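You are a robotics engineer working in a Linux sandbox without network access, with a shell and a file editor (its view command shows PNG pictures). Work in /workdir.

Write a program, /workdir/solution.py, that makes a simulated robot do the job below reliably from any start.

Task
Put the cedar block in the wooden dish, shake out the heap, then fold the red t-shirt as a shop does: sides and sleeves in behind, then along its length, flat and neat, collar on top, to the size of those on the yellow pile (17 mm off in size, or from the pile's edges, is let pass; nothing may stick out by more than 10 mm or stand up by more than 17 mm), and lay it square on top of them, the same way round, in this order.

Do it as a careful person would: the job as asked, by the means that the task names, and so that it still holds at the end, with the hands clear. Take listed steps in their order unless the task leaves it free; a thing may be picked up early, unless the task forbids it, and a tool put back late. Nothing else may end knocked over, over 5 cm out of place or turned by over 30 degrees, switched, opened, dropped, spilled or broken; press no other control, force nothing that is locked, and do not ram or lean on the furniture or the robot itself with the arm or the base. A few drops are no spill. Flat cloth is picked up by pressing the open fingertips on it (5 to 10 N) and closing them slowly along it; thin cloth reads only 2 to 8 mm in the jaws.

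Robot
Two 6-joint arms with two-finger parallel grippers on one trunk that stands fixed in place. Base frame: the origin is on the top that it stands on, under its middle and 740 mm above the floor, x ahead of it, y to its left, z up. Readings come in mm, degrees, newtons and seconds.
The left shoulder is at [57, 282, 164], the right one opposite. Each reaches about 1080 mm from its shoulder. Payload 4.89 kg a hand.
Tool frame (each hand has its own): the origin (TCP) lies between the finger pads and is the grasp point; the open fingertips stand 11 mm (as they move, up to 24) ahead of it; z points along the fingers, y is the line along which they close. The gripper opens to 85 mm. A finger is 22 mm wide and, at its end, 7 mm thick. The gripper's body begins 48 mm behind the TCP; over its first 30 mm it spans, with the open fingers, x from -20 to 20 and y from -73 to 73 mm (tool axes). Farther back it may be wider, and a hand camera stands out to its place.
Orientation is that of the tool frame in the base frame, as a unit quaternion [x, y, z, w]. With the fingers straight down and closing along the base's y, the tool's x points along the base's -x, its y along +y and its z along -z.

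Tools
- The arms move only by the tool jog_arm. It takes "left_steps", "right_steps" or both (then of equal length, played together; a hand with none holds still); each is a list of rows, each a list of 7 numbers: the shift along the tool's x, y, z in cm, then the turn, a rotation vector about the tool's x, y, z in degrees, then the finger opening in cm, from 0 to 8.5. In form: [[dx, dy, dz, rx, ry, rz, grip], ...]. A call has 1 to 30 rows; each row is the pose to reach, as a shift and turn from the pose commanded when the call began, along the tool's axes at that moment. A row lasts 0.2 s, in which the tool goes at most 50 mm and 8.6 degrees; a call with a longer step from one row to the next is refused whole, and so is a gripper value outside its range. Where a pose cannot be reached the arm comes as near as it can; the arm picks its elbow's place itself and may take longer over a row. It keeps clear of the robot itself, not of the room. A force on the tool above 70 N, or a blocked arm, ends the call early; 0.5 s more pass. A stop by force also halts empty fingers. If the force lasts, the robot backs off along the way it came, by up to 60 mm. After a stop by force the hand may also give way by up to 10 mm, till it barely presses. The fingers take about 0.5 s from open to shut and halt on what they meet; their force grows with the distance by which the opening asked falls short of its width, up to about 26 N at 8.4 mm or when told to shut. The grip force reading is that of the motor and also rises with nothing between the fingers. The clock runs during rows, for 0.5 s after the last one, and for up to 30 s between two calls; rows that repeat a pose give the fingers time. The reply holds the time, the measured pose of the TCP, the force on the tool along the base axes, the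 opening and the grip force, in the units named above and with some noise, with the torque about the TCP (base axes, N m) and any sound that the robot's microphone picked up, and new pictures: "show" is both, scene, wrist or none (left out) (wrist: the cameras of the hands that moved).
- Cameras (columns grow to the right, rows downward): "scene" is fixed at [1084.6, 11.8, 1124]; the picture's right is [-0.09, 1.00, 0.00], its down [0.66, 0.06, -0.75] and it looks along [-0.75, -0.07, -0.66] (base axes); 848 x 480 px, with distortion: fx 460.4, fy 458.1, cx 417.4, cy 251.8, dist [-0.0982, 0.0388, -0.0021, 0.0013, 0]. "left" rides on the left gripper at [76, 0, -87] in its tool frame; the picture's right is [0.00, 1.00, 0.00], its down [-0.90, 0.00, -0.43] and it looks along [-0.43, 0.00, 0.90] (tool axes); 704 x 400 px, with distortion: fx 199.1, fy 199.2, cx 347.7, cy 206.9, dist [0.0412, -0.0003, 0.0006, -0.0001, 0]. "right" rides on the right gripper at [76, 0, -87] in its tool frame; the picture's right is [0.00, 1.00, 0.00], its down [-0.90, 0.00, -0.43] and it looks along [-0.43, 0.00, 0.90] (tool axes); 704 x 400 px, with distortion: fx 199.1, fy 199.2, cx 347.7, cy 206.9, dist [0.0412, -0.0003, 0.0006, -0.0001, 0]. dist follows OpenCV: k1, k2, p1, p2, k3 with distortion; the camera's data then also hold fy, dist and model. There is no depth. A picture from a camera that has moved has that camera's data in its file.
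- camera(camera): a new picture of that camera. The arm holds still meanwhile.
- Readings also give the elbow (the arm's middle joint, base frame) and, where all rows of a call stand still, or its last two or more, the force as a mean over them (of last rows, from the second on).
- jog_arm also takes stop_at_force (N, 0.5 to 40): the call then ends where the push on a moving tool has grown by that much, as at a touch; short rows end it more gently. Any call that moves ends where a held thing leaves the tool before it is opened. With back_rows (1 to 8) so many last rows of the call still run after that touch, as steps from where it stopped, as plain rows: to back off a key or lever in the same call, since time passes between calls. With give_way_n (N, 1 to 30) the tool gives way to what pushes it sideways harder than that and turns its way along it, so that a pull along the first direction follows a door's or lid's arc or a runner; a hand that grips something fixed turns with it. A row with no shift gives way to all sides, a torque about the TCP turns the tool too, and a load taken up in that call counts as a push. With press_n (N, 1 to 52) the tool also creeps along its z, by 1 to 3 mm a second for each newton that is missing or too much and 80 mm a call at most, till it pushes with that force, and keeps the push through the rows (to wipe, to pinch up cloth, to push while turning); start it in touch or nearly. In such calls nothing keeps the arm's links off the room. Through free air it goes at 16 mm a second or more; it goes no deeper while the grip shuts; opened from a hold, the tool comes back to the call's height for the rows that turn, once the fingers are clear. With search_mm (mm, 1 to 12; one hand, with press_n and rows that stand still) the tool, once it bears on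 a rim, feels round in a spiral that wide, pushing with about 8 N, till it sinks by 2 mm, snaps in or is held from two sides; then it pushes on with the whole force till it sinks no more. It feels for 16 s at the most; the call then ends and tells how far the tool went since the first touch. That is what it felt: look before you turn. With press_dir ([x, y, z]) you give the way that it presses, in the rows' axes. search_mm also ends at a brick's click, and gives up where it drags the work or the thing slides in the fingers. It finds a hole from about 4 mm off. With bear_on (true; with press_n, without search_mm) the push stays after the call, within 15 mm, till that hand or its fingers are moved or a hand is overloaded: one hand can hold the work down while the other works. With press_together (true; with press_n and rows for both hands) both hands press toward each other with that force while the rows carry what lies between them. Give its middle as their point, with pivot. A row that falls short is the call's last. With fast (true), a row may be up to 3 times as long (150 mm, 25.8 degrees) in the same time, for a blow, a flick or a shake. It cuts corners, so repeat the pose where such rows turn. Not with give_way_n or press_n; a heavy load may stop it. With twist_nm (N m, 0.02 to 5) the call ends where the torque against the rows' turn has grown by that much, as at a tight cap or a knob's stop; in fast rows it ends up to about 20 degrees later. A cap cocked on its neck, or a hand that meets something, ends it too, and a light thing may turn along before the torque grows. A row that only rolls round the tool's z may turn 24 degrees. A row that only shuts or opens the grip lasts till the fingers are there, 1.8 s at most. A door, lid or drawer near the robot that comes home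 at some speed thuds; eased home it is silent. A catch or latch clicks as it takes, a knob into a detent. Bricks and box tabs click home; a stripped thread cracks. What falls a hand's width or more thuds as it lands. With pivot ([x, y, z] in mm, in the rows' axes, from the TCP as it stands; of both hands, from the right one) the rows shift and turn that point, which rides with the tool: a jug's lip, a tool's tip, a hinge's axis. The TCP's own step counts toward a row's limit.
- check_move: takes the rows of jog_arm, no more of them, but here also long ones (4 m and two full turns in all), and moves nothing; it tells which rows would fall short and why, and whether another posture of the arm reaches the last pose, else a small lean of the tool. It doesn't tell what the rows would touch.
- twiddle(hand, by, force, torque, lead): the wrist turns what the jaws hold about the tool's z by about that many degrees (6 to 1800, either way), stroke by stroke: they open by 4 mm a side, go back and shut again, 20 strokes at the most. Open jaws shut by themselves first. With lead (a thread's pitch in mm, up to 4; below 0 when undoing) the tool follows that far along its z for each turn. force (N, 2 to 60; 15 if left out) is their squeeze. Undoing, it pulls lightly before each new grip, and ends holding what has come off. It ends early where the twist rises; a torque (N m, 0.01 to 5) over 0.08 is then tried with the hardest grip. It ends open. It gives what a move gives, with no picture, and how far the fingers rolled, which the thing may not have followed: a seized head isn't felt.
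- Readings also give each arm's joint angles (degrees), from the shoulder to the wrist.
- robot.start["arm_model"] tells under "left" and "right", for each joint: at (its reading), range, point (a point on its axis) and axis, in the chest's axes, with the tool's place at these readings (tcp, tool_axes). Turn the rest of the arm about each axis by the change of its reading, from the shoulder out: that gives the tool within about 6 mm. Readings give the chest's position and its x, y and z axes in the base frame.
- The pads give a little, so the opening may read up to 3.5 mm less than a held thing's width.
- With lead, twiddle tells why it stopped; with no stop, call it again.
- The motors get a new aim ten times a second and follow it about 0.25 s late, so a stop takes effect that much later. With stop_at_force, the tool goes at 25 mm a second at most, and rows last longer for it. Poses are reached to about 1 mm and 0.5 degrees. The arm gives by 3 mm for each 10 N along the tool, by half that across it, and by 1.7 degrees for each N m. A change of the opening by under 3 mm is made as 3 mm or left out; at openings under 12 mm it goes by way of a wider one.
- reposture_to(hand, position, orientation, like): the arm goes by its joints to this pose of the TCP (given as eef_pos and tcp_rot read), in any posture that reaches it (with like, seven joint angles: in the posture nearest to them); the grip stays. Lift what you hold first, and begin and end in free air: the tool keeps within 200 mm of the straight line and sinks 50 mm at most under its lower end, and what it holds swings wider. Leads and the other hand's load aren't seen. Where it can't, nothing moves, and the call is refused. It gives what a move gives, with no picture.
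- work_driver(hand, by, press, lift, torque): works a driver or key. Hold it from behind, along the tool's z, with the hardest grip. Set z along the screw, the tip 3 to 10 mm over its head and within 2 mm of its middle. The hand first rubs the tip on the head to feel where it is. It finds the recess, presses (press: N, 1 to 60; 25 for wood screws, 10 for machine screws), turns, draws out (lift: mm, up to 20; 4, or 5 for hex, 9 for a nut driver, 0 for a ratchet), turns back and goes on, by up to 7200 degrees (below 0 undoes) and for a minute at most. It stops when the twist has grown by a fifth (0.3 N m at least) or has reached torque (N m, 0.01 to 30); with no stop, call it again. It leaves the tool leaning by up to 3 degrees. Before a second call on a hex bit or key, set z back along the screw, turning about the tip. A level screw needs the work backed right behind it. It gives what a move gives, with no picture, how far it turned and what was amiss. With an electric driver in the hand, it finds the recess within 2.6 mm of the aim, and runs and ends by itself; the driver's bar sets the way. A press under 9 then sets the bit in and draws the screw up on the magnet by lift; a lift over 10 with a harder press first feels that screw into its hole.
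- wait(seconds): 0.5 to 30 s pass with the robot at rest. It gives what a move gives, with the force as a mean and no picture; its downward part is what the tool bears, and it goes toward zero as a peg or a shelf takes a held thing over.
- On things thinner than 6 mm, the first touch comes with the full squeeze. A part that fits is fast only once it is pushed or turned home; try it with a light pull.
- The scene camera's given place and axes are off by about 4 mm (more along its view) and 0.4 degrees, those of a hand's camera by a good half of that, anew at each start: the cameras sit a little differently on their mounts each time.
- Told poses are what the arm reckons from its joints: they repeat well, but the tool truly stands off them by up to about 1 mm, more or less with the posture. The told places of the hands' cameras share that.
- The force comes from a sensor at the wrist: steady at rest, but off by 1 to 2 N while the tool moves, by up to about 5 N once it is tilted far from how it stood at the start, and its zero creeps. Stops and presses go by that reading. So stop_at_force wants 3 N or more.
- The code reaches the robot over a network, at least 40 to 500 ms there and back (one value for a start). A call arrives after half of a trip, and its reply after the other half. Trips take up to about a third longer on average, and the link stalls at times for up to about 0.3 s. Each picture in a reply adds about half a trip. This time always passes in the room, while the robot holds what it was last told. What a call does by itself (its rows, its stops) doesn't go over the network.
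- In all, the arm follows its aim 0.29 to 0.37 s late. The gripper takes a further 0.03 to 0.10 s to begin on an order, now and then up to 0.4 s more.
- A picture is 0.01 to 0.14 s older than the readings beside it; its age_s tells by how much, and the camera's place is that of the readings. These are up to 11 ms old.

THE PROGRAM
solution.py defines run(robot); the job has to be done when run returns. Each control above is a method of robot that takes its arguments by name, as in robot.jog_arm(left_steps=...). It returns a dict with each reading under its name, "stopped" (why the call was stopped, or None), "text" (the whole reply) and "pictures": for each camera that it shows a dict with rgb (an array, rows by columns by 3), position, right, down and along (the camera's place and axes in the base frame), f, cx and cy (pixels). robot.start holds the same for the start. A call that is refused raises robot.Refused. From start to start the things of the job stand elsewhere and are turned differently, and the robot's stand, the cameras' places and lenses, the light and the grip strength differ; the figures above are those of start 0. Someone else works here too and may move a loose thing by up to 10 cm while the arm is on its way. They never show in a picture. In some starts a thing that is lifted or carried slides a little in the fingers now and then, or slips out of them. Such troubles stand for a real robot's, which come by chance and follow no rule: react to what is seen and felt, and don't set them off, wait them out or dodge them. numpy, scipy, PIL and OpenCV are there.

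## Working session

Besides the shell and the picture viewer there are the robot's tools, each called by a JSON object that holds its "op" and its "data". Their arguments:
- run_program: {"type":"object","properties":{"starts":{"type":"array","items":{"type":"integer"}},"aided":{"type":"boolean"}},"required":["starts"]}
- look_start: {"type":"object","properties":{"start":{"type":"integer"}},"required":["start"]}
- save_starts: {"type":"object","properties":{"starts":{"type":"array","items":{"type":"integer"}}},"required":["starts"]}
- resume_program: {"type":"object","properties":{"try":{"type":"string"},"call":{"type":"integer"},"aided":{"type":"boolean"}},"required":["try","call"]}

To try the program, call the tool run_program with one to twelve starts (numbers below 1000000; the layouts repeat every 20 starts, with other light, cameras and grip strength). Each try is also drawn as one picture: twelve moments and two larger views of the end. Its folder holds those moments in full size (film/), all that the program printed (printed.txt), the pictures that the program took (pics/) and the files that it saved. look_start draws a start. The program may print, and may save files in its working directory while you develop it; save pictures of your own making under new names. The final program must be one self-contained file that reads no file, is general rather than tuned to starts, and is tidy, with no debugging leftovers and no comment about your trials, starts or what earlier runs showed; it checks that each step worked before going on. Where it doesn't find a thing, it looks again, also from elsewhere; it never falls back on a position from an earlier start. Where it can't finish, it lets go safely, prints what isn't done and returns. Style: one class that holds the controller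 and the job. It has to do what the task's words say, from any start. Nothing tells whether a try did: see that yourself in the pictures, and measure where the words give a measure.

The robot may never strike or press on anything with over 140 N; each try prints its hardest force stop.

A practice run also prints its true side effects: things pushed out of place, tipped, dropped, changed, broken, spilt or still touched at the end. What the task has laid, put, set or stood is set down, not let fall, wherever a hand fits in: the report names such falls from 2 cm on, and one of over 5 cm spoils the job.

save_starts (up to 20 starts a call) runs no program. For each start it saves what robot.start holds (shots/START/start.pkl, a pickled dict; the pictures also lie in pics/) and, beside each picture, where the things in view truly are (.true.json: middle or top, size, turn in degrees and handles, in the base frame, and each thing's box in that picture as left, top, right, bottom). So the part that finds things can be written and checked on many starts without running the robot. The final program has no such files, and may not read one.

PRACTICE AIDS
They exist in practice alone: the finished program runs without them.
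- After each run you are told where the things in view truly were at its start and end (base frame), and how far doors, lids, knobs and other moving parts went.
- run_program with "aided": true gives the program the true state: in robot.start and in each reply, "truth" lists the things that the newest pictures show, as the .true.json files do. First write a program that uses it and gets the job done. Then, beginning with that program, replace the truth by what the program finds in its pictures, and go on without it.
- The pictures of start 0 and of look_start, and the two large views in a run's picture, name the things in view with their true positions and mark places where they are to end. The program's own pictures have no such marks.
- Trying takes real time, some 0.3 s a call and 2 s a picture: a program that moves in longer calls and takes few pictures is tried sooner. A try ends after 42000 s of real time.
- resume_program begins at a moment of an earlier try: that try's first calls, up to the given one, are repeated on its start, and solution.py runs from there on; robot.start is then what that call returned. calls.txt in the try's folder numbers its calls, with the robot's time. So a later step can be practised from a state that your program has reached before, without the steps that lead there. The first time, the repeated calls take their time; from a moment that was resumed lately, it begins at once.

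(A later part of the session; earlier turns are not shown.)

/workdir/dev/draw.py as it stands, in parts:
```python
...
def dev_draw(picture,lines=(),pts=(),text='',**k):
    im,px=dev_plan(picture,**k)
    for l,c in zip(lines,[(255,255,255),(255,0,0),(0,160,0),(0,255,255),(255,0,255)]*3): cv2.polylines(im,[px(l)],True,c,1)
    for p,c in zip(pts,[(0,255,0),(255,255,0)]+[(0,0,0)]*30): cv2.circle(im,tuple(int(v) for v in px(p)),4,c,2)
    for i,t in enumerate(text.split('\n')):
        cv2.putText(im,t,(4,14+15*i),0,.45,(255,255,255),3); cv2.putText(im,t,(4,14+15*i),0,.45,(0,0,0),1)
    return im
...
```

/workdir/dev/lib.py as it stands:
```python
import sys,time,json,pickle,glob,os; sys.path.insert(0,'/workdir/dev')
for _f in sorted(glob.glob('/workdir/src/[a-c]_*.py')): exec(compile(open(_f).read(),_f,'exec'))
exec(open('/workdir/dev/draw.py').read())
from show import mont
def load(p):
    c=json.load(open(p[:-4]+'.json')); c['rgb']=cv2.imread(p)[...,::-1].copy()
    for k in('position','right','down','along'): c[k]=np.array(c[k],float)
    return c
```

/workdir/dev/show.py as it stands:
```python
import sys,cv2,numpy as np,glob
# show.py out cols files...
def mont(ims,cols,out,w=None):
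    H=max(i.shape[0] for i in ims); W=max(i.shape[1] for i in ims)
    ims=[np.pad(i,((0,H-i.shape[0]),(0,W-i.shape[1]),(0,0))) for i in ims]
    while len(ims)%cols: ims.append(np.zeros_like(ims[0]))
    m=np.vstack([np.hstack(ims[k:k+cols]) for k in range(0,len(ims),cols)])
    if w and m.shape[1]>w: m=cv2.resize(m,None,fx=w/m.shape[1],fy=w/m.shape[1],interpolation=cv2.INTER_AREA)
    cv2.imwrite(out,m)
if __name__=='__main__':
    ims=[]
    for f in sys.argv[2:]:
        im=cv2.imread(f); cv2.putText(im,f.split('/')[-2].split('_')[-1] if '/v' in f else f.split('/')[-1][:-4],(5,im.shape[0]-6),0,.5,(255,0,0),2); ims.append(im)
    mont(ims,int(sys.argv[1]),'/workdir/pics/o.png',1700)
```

View /workdir/pics/o.png

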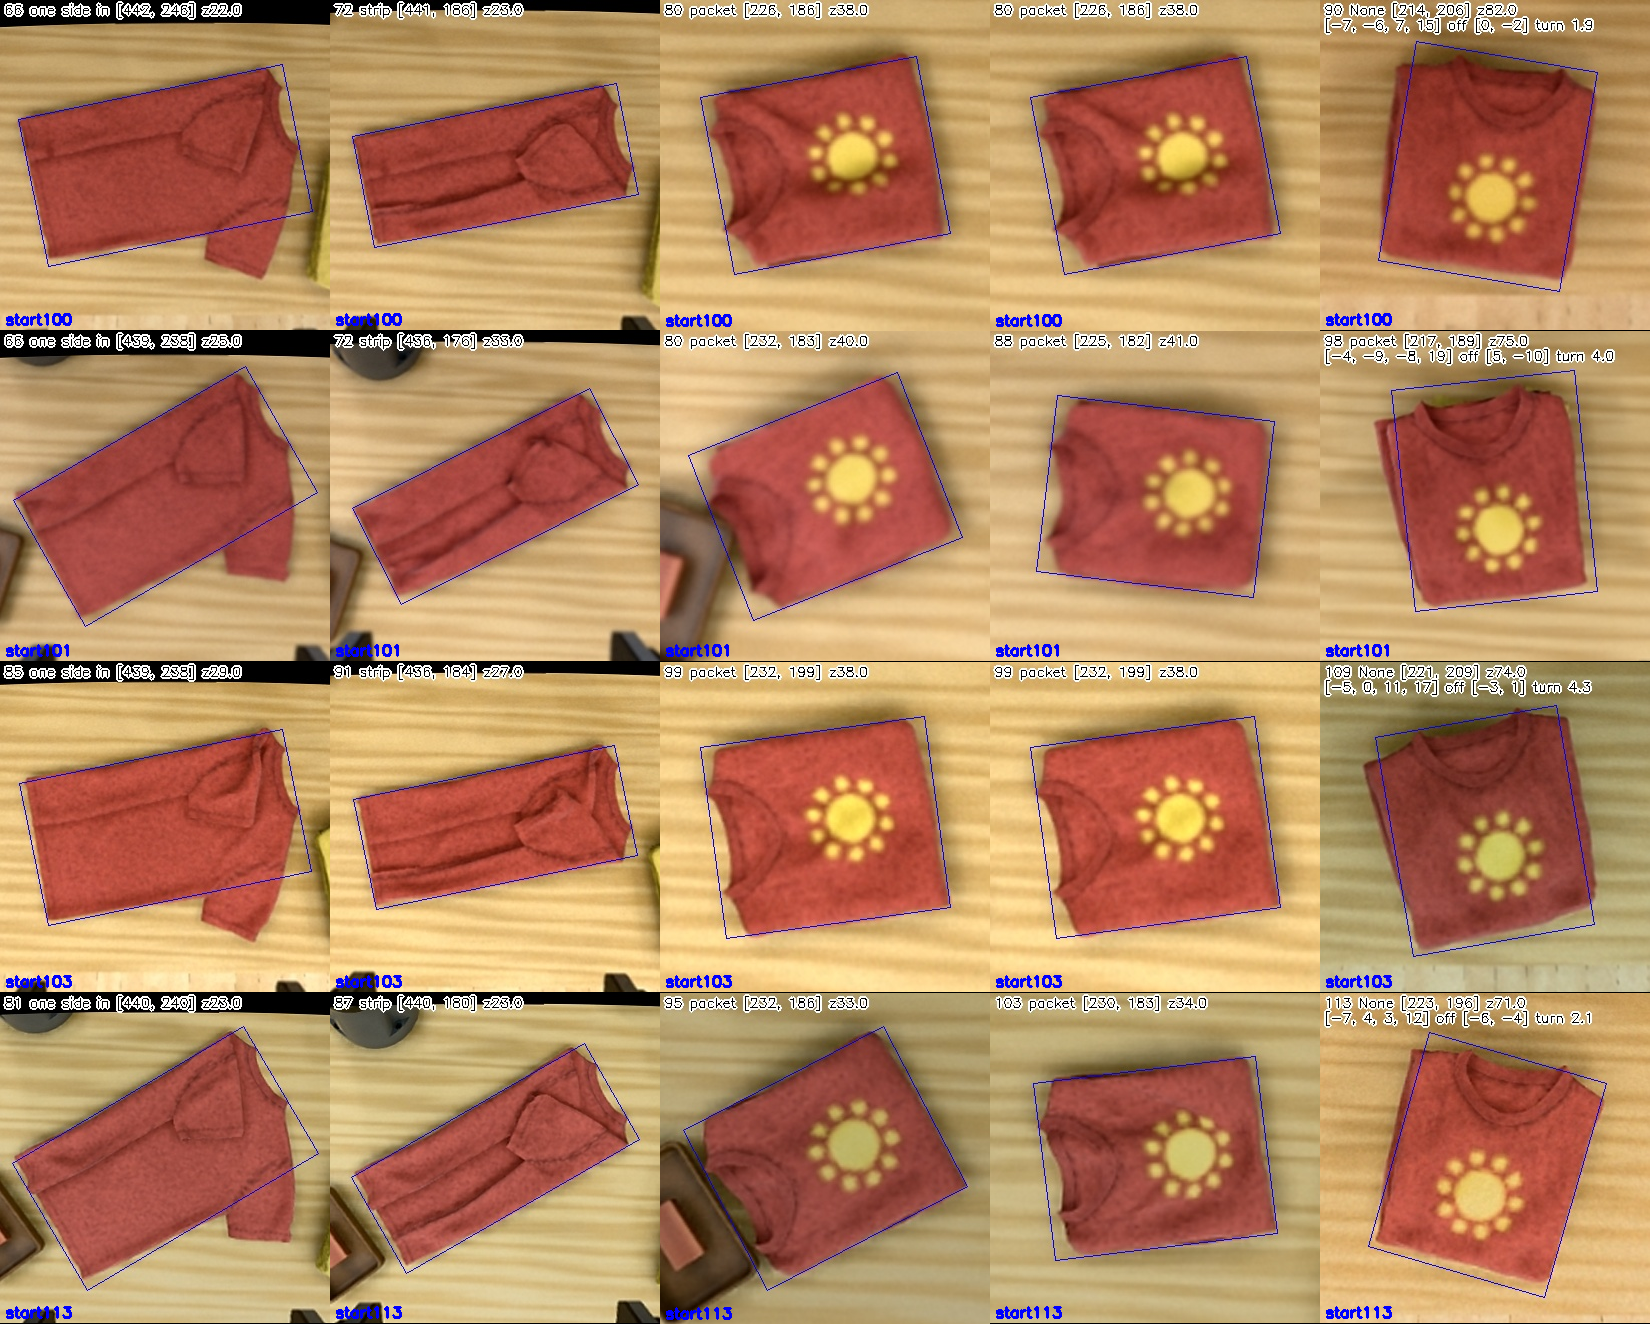

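```bash
cd /workdir && python3 dev/lg.py 036 106:20 110:20 | cut -c1-330; python3 dev/show.py 6 runs/036_start106/v* runs/036_start110/v*
```

```text
== 106
40 cloth top0.59 hem0.00 ov0.22 w11 dn CUT 0.242 cloth top0.00 hem0.36 ov0.20 w24 dn 0.2   == draw_out   pinched l[60,124,0,0] o=7.0 F17    lay at [71,-132,108]
51 cloth top0.00 hem0.54 ov0.32 w26 dn 0.28   == open_up   == draw_out   pinched  r[212,-158,0,0] o=4.4 F9   lay at [71,-132,108]
60 cloth top0.50 hem0.32 ov0.43 w29 dn 0.38   == open_up   pinched l[50,-142,0,-10,12,-2] o=7.0 F13 r[452,4,0,200] o=4.8 F7   lay at [153,-120,114]
71 cloth top0.75 hem0.40 ov0.74 w35 UP 0.63   == relay   pinched l[352,0,0,-97] o=3.3 F3 r[322,-230,0,83] o=4.1 F2   lay at [83,-85,72]
80 cloth top0.44 hem0.97 ov0.90 w21 dn 0.83   == relay   pinched l[458,-40,0,-104] o=3.3 F6 r[392,-308,0,76] o=3.0 F8   lay at [72,-39,78]
89 cloth top0.78 hem0.94 ov0.93 w13 UP 0.94   == first_side   pinched l[396,-211,0,-194] o=3.3 F7 r[44,-126,0,6,12,1] o=4.1 F6   lay at [177,-248,114]
100 work None dn  [286,-184], 112.2, [404,288] R [-102,-150,-130,-111,-154,-189,-154,-64] L [141,143,146,147,144,145,141,143]  z30
100 setback: a fold did not come out neatly

== 110
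26 cloth top0.00 hem0.37 ov0.20 w29 dn CUT 0.228 cloth top0.00 hem0.41 ov0.23 w33 dn 0.2   == draw_out   pinched l[86,110,0,0] o=7.6 F14    lay at [352,-248,180]
37 cloth top0.36 hem0.26 ov0.45 w46 dn 0.32   == open_up   pinched l[382,32,0,-99] o=6.0 F10 r[330,-306,0,81] o=6.0 F11   lay at [83,9,84]
47 cloth top0.00 hem0.70 ov0.47 w28 dn 0.38   == open_up   pinched l[266,-16,0,-139] o=4.0 F6 r[60,-192,0,41,18,16] o=7.2 F11   lay at [48,-38,90]
57 cloth top0.27 hem0.96 ov0.86 w40 dn 0.7   == relay   pinched l[50,104,0,29,11,6] o=4.0 F5 r[306,98,0,179] o=3.6 F8   lay at [60,-26,84]
67 cloth top0.49 hem0.48 ov0.77 w32 UP 0.62   == open_up   pinched l[226,66,0,-40] o=4.8 F6 r[424,-102,0,140] o=2.4 F6   lay at [60,-27,90]
77 cloth top0.37 hem0.91 ov0.84 w25 dn 0.79   == open_up   pinched l[50,128,0,-23] o=4.0 F7 r[420,-28,0,157] o=2.4 F8   lay at [107,8,78]
88 cloth top0.64 hem0.65 ov0.76 w44 UP 0.59   == open_up   pinched l[94,168,0,-51,7,-9] o=2.8 F6 r[346,-148,0,129] o=4.0 F6   lay at [119,-4,84]
98 cloth top0.00 hem0.93 ov0.66 w26 dn 0.62   == relay   pinched l[356,170,0,-88] o=4.4 F4 r[364,-110,0,92] o=4.8 F2   lay at [60,-15,84]
107 cloth top0.80 hem0.97 ov0.93 w17 UP 0.89   == first_side   pinched l[383,-176,0,-191] o=5.2 F4 r[44,-110,0,-11,12,-2] o=4.4 F19   lay at [141,-73,102]
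118 work None dn  [247,-33], 101.7, [410,245] R [-81,-104,-116,-122,-174,-203,-181,-81] L [121,123,122,122,122,121,124,123]  z39
118 setback: a fold did not come out neatly
```

View /workdir/pics/o.png

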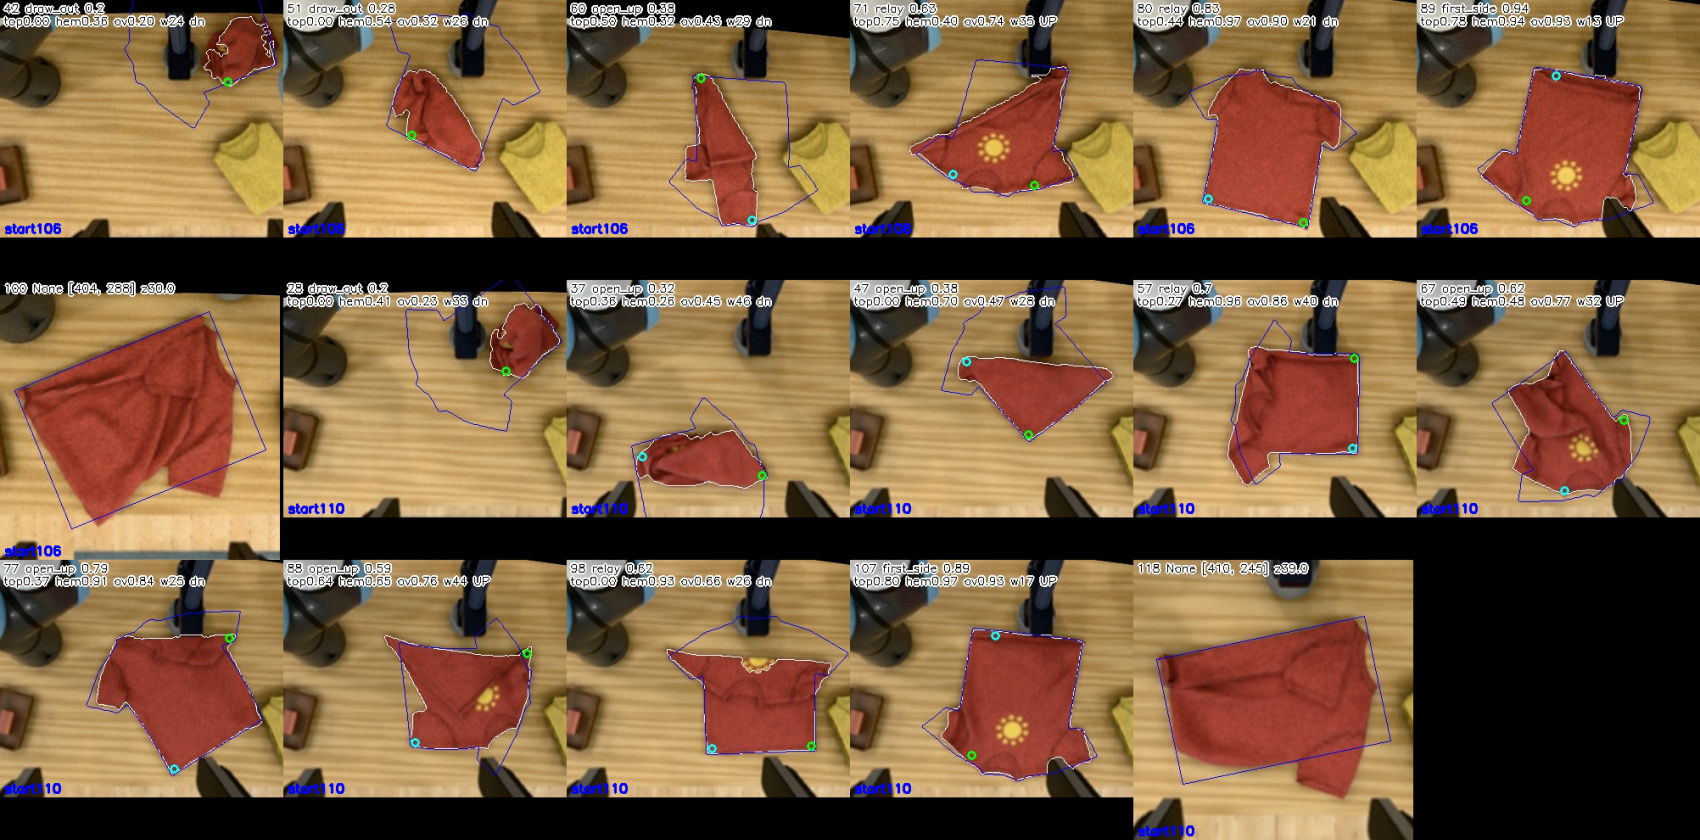

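```bash
cd /workdir && f=""; for d in runs/036_*; do f="$f $(ls $d/v*relay.jpg | tail -1) $(ls $d/v*first_side.jpg)"; done; python3 dev/show.py 6 $f; for d in runs/036_*; do echo $d $(grep -o '== [a-z_]*' $d/log.txt | cut -c4-7 | tr '\n' ' '); done; ls runs/036_start106/pics | tail -12
```

```text
runs/036_start100 move draw open rela firs seco coll stac
runs/036_start101 move draw open rela firs seco coll stac tow stac
runs/036_start103 move draw open rela rela rela firs seco coll stac
runs/036_start105 move draw open rela open open rela rela firs seco coll stac
runs/036_start106 move move draw open draw open rela rela firs
runs/036_start107 move draw open rela firs seco coll stac tow stac
runs/036_start109 move draw open draw open rela firs seco coll stac
runs/036_start110 move draw open open rela open open open rela firs
runs/036_start113 move move draw open rela firs seco coll stac tow stac
runs/036_start114 move draw open open rela firs seco coll stac tow stac
runs/036_start115 move draw open rela firs seco coll stac tow stac
runs/036_start119 move draw open rela firs seco coll stac tow stac
066_right.json
066_right.png
078_right.json
078_right.png
093_right.json
093_right.png
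105_right.json
105_right.png
117_right.json
117_right.png
130_right.json
130_right.png
```

View /workdir/pics/o.png

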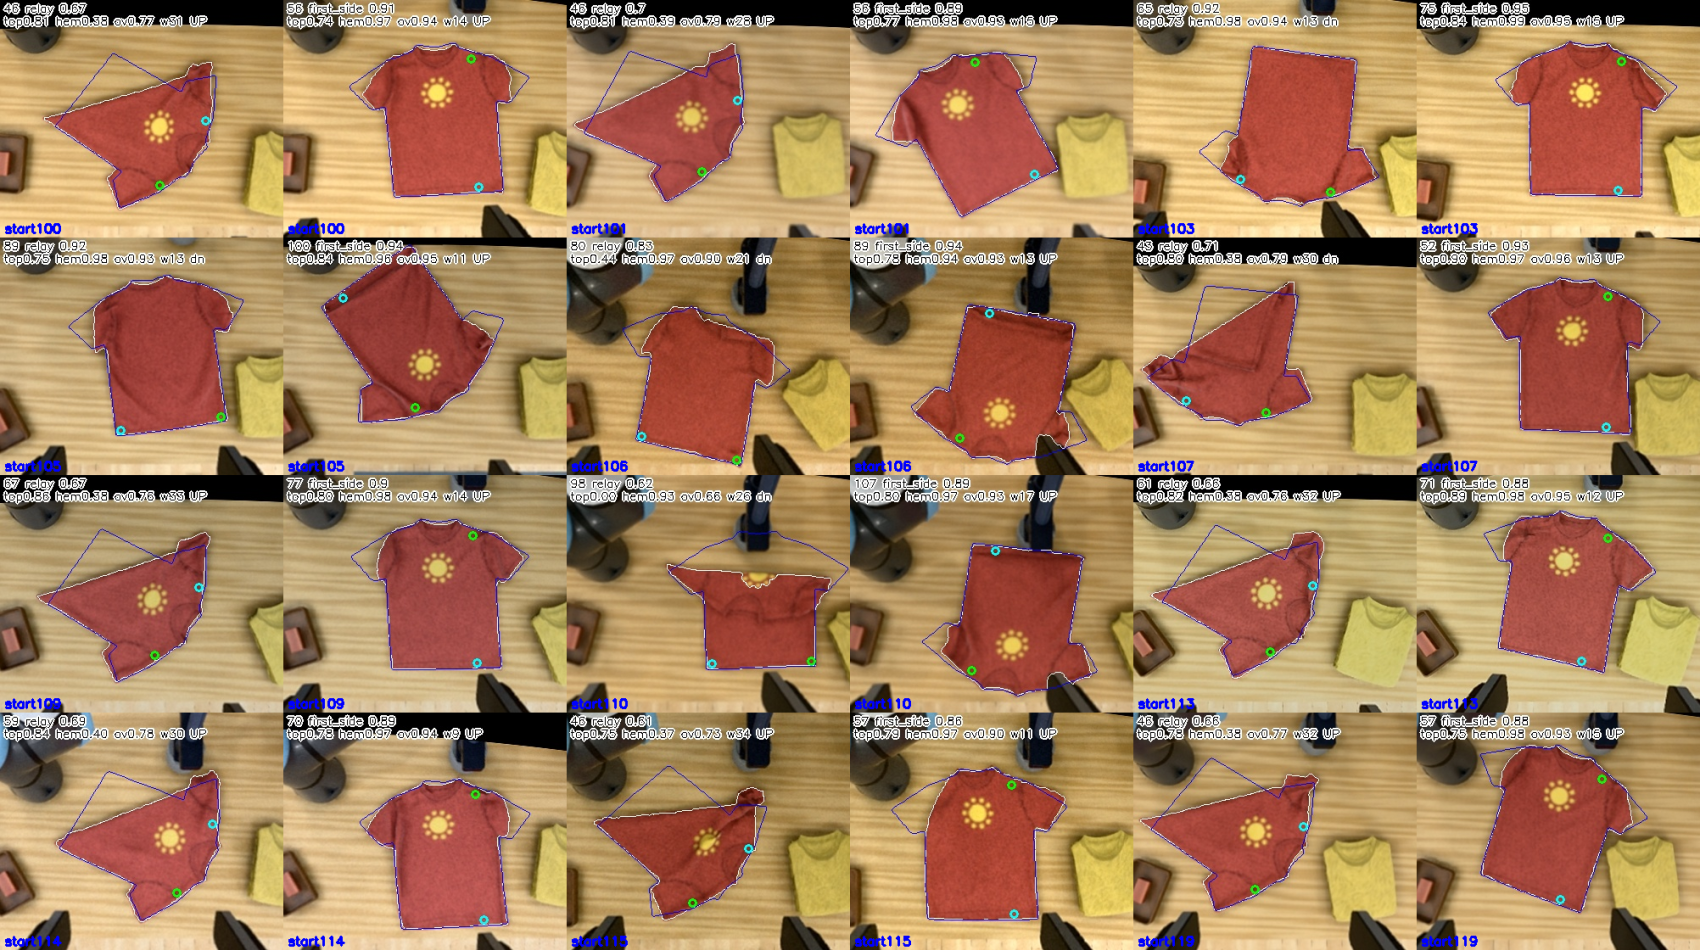

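```bash
cd /workdir && cat dev/draw.py; ls runs/036_start105/pics/*.png runs/036_start110/pics/*.png | sed 's/.*pics.//' | tr '\n' ' '; sed -n '88,102p' runs/036_start106/calls.txt | cut -c1-200; grep -A8 'first_side' runs/036_start106/log.txt runs/036_start110/log.txt runs/036_start105/log.txt runs/036_start100/log.txt -h | cut -c1-200
```

```text
def dev_plan(picture,height=3,box=(-100,720,-560,420),s=2.):
    G=np.stack(np.meshgrid(np.arange(box[0],box[1],s),np.arange(box[2],box[3],s),indexing='ij'),-1)
    rays=np.dstack([G,np.full(G.shape[:2],float(height))])-picture['position']; d=np.maximum(rays@picture['along'],1e-3)
    x,y=rays@picture['right']/d,rays@picture['down']/d; k1,k2,p1,p2,k3=picture['dist']; r2=np.minimum(x*x+y*y,6); g=1+k1*r2+k2*r2**2
    c=picture['cx']+picture['f']*(x*g+2*p1*x*y+p2*(r2+2*x*x)); r=picture['cy']+picture['fy']*(y*g+p1*(r2+2*y*y)+2*p2*x*y)
    im=np.ascontiguousarray(cv2.remap(np.asarray(picture['rgb']),c.astype(np.float32),r.astype(np.float32),cv2.INTER_CUBIC)[...,::-1])
    px=lambda p:np.round((np.asarray(p,float)[...,:2]-[box[0],box[2]])[...,::-1]/s).astype(np.int32)
    return im,px
def dev_draw(picture,lines=(),pts=(),text='',**k):
    im,px=dev_plan(picture,**k)
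    for l,c in zip(lines,[(255,255,255),(255,0,0),(0,160,0),(0,255,255),(255,0,255)]*3): cv2.polylines(im,[px(l)],True,c,1)
    for p,c in zip(pts,[(0,255,0),(255,255,0)]+[(0,0,0)]*30): cv2.circle(im,tuple(int(v) for v in px(p)),4,c,2)
    for i,t in enumerate(text.split('\n')):
        cv2.putText(im,t,(4,14+15*i),0,.45,(255,255,255),3); cv2.putText(im,t,(4,14+15*i),0,.45,(0,0,0),1)
    return im
def dev_shirt(sh): return 'top%.2f hem%.2f ov%.2f w%.0f %s'%(sh.top,sh.hem,sh.overlap,sh.warp,'UP' if sh.face_up else 'dn')
def dev_out(fit,P=None):
    P=SHIRT if P is None else P
    return placed(fit,along(np.vstack([P,P[0]]),8))
000_left.png 000_right.png 000_scene.png 002_right.png 003_left.png 005_right.png 008_right.png 010_right.png 013_right.png 019_right.png 026_right.png 027_right.png 029_left.png 032_right.png 034_right.png 047_right.png 064_right.png 078_right.png 093_right.png 106_right.png 118_right.png 129_right.png 131_right.png 142_right.png 149_right.png 158_right.png 160_left.png 169_left.png 174_left.png 000_left.png 000_right.png 000_scene.png 002_right.png 003_left.png 005_right.png 008_left.png 010_right.png 013_right.png 019_right.png 025_right.png 026_right.png 028_left.png 031_right.png 033_right.png 047_right.png 061_right.png 076_right.png 090_right.png 103_right.png 116_right.png 128_right.png 139_right.png 152_right.png 88 253.5 s jog_arm
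89 253.8 s camera
90 258.0 s jog_arm
91 261.9 s jog_arm
92 270.3 s jog_arm
93 274.9 s jog_arm
94 279.2 s jog_arm
95 282.5 s jog_arm
96 286.7 s jog_arm
97 291.1 s jog_arm
98 292.8 s jog_arm
99 297.7 s jog_arm
100 297.9 s camera
 89   254  2820 == first_side
 92   270  3026 pinched l[396, -211, 0, -194, 0, 0] o=3.3 F[-1, 1, 7] r[44, -126, 0, 6, 12, 1] o=4.1 F[-1, -2, 6]
 95   282  3244 hung [340, -100, 380, 90, 368] l[340, 84, 380, -90, 0, 0] o=3.3 F[0, 0, 0] r[340, -284, 380, 110, 0, 0] o=3.7 F[0, 0, 0]
 95   282  3245 lay at [177, -248, 114]
 97   291  3379 release l[102, -80, 7, -66, 0, 0] o=3.3 F[1, 1, 1] r[252, -416, 7, 134, 16, 0] o=3.7 F[0, -1, 0]
100   298  3412 work None dn {'middle': [286, -184], 'angle': 112.2, 'size': [404, 288]} R [-102, -150, -130, -111, -154, -189, -154, -64] L [141, 143, 146, 147, 144, 145, 141, 143]  {'lies_open': 0.7
100   298  3412 setback: a fold did not come out neatly
100   298  3412 Traceback (most recent call last):
  File "solution.py", line 1364, in run
--
107   354  4931 == first_side
110   371  5098 pinched l[383, -176, 0, -191, 0, 0] o=5.2 F[-1, 2, 4] r[44, -110, 0, -11, 12, -2] o=4.4 F[1, -4, 19]
113   382  5257 hung [340, -100, 380, 90, 351] l[340, 75, 380, -90, 0, 0] o=3.2 F[1, 1, 0] r[340, -275, 380, 90, 0, 0] o=4.0 F[0, 0, 0]
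113   382  5258 lay at [141, -73, 102]
115   390  5378 release l[105, 99, 7, -78, 0, 0] o=3.2 F[1, 1, 2] r[177, -245, 7, 102, 22, -8] o=4.0 F[2, 1, 5]
118   397  5410 work None dn {'middle': [247, -33], 'angle': 101.7, 'size': [410, 245]} R [-81, -104, -116, -122, -174, -203, -181, -81] L [121, 123, 122, 122, 122, 121, 124, 123]  {'lies_open': 0.67,
118   397  5410 setback: a fold did not come out neatly
118   397  5410 Traceback (most recent call last):
  File "solution.py", line 1364, in run
--
100   322  3808 == first_side
102   341  3983 pinched l[515, -148, 0, -147, 0, 0] o=4.0 F[-1, 1, 5] r[204, -352, 0, 33, 20, 13] o=4.4 F[1, -1, 11]
104   348  4069 hung [450, -100, 380, 90, 378] l[450, 89, 380, -90, 0, 0] o=3.6 F[0, 0, 0] r[450, -289, 380, 90, 0, 0] o=2.0 F[0, 0, -1]
104   348  4070 lay at [282, -132, 102]
106   357  4170 release l[243, 53, 7, -78, 0, 0] o=4.0 F[2, 0, 4] r[321, -317, 7, 102, 0, 0] o=2.0 F[1, 0, 2]
109   363  4191 work one side in dn {'middle': [392, -99], 'angle': 101.0, 'size': [446, 259]} R [-122, -124, -126, -128, -161, -198, -181, -92] L [127, 127, 129, 131, 131, 128, 130, 124]  {'lies_open
109   363  4191 == second_side
111   372  4231 pinched l[551, 40, 0, -79, 0, 0] o=3.2 F[2, 1, 5] r[528, -276, 0, 101, 0, 0] o=2.4 F[1, 0, 4]
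112   376  4281 release l[311, -7, 11, -79, 0, 0] o=3.2 F[1, -1, 1] r[428, -296, 9, 101, 0, 0] o=2.4 F[0, 0, 0]
--
 56   158  1712 == first_side
 59   175  1915 pinched l[151, 11, 0, 4, 0, 0] o=3.6 F[0, -1, 3] r[514, 33, 0, 184, 0, 0] o=4.5 F[-1, 1, 5]
 61   183  2104 hung [450, -100, 380, 90, 369] l[450, 85, 380, -90, 0, 0] o=2.4 F[0, 0, 0] r[450, -285, 380, 90, 0, 0] o=4.5 F[0, 1, 0]
 61   183  2105 lay at [270, -108, 102]
 63   192  2286 release l[232, 72, 7, -78, 0, 0] o=2.4 F[1, 0, 3] r[308, -288, 7, 102, 0, 0] o=4.5 F[1, 1, 2]
 66   198  2329 work one side in dn {'middle': [379, -68], 'angle': 101.7, 'size': [442, 246]} R [-113, -116, -117, -122, -125, -191, -195, -109] L [124, 123, 124, 124, 123, 122, 125, 125]  {'lies_ope
 66   198  2329 == second_side
 68   206  2384 pinched l[531, 82, 0, -78, 0, 0] o=3.6 F[1, 1, 4] r[509, -248, 0, 102, 0, 0] o=2.1 F[2, 1, 5]
 69   210  2493 release l[309, 36, 11, -78, 0, 0] o=3.6 F[0, 0, 2] r[437, -263, 9, 102, 0, 0] o=2.1 F[0, 0, 0]
```

```bash
cd /workdir && cat > dev/z.py <<'E'
# z.py cols run:pic:x:y:half[:height] ...
exec(open('/workdir/dev/lib.py').read())
ims=[]
for a in sys.argv[2:]:
    r,p,x,y,h,*z=a.split(':'); x,y,h=map(float,(x,y,h)); f=glob.glob(f'/workdir/runs/{r[:3]}_start{r[4:]}/pics/{p}*.png')[0]
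    ims.append(dev_draw(load(f),text=a,height=float(z[0]) if z else 3,box=(x-h,x+h,y-h,y+h),s=2*h*int(sys.argv[1])/1600))
mont(ims,int(sys.argv[1]),'/workdir/pics/o.png')
E
python3 dev/z.py 3 036_105:118:330:-180:310 036_106:117:240:-100:270 036_110:139:240:-80:270 036_105:129:420:-100:270 036_106:130:300:-184:270 036_110:152:270:-33:270
```

```text
(no output)
```

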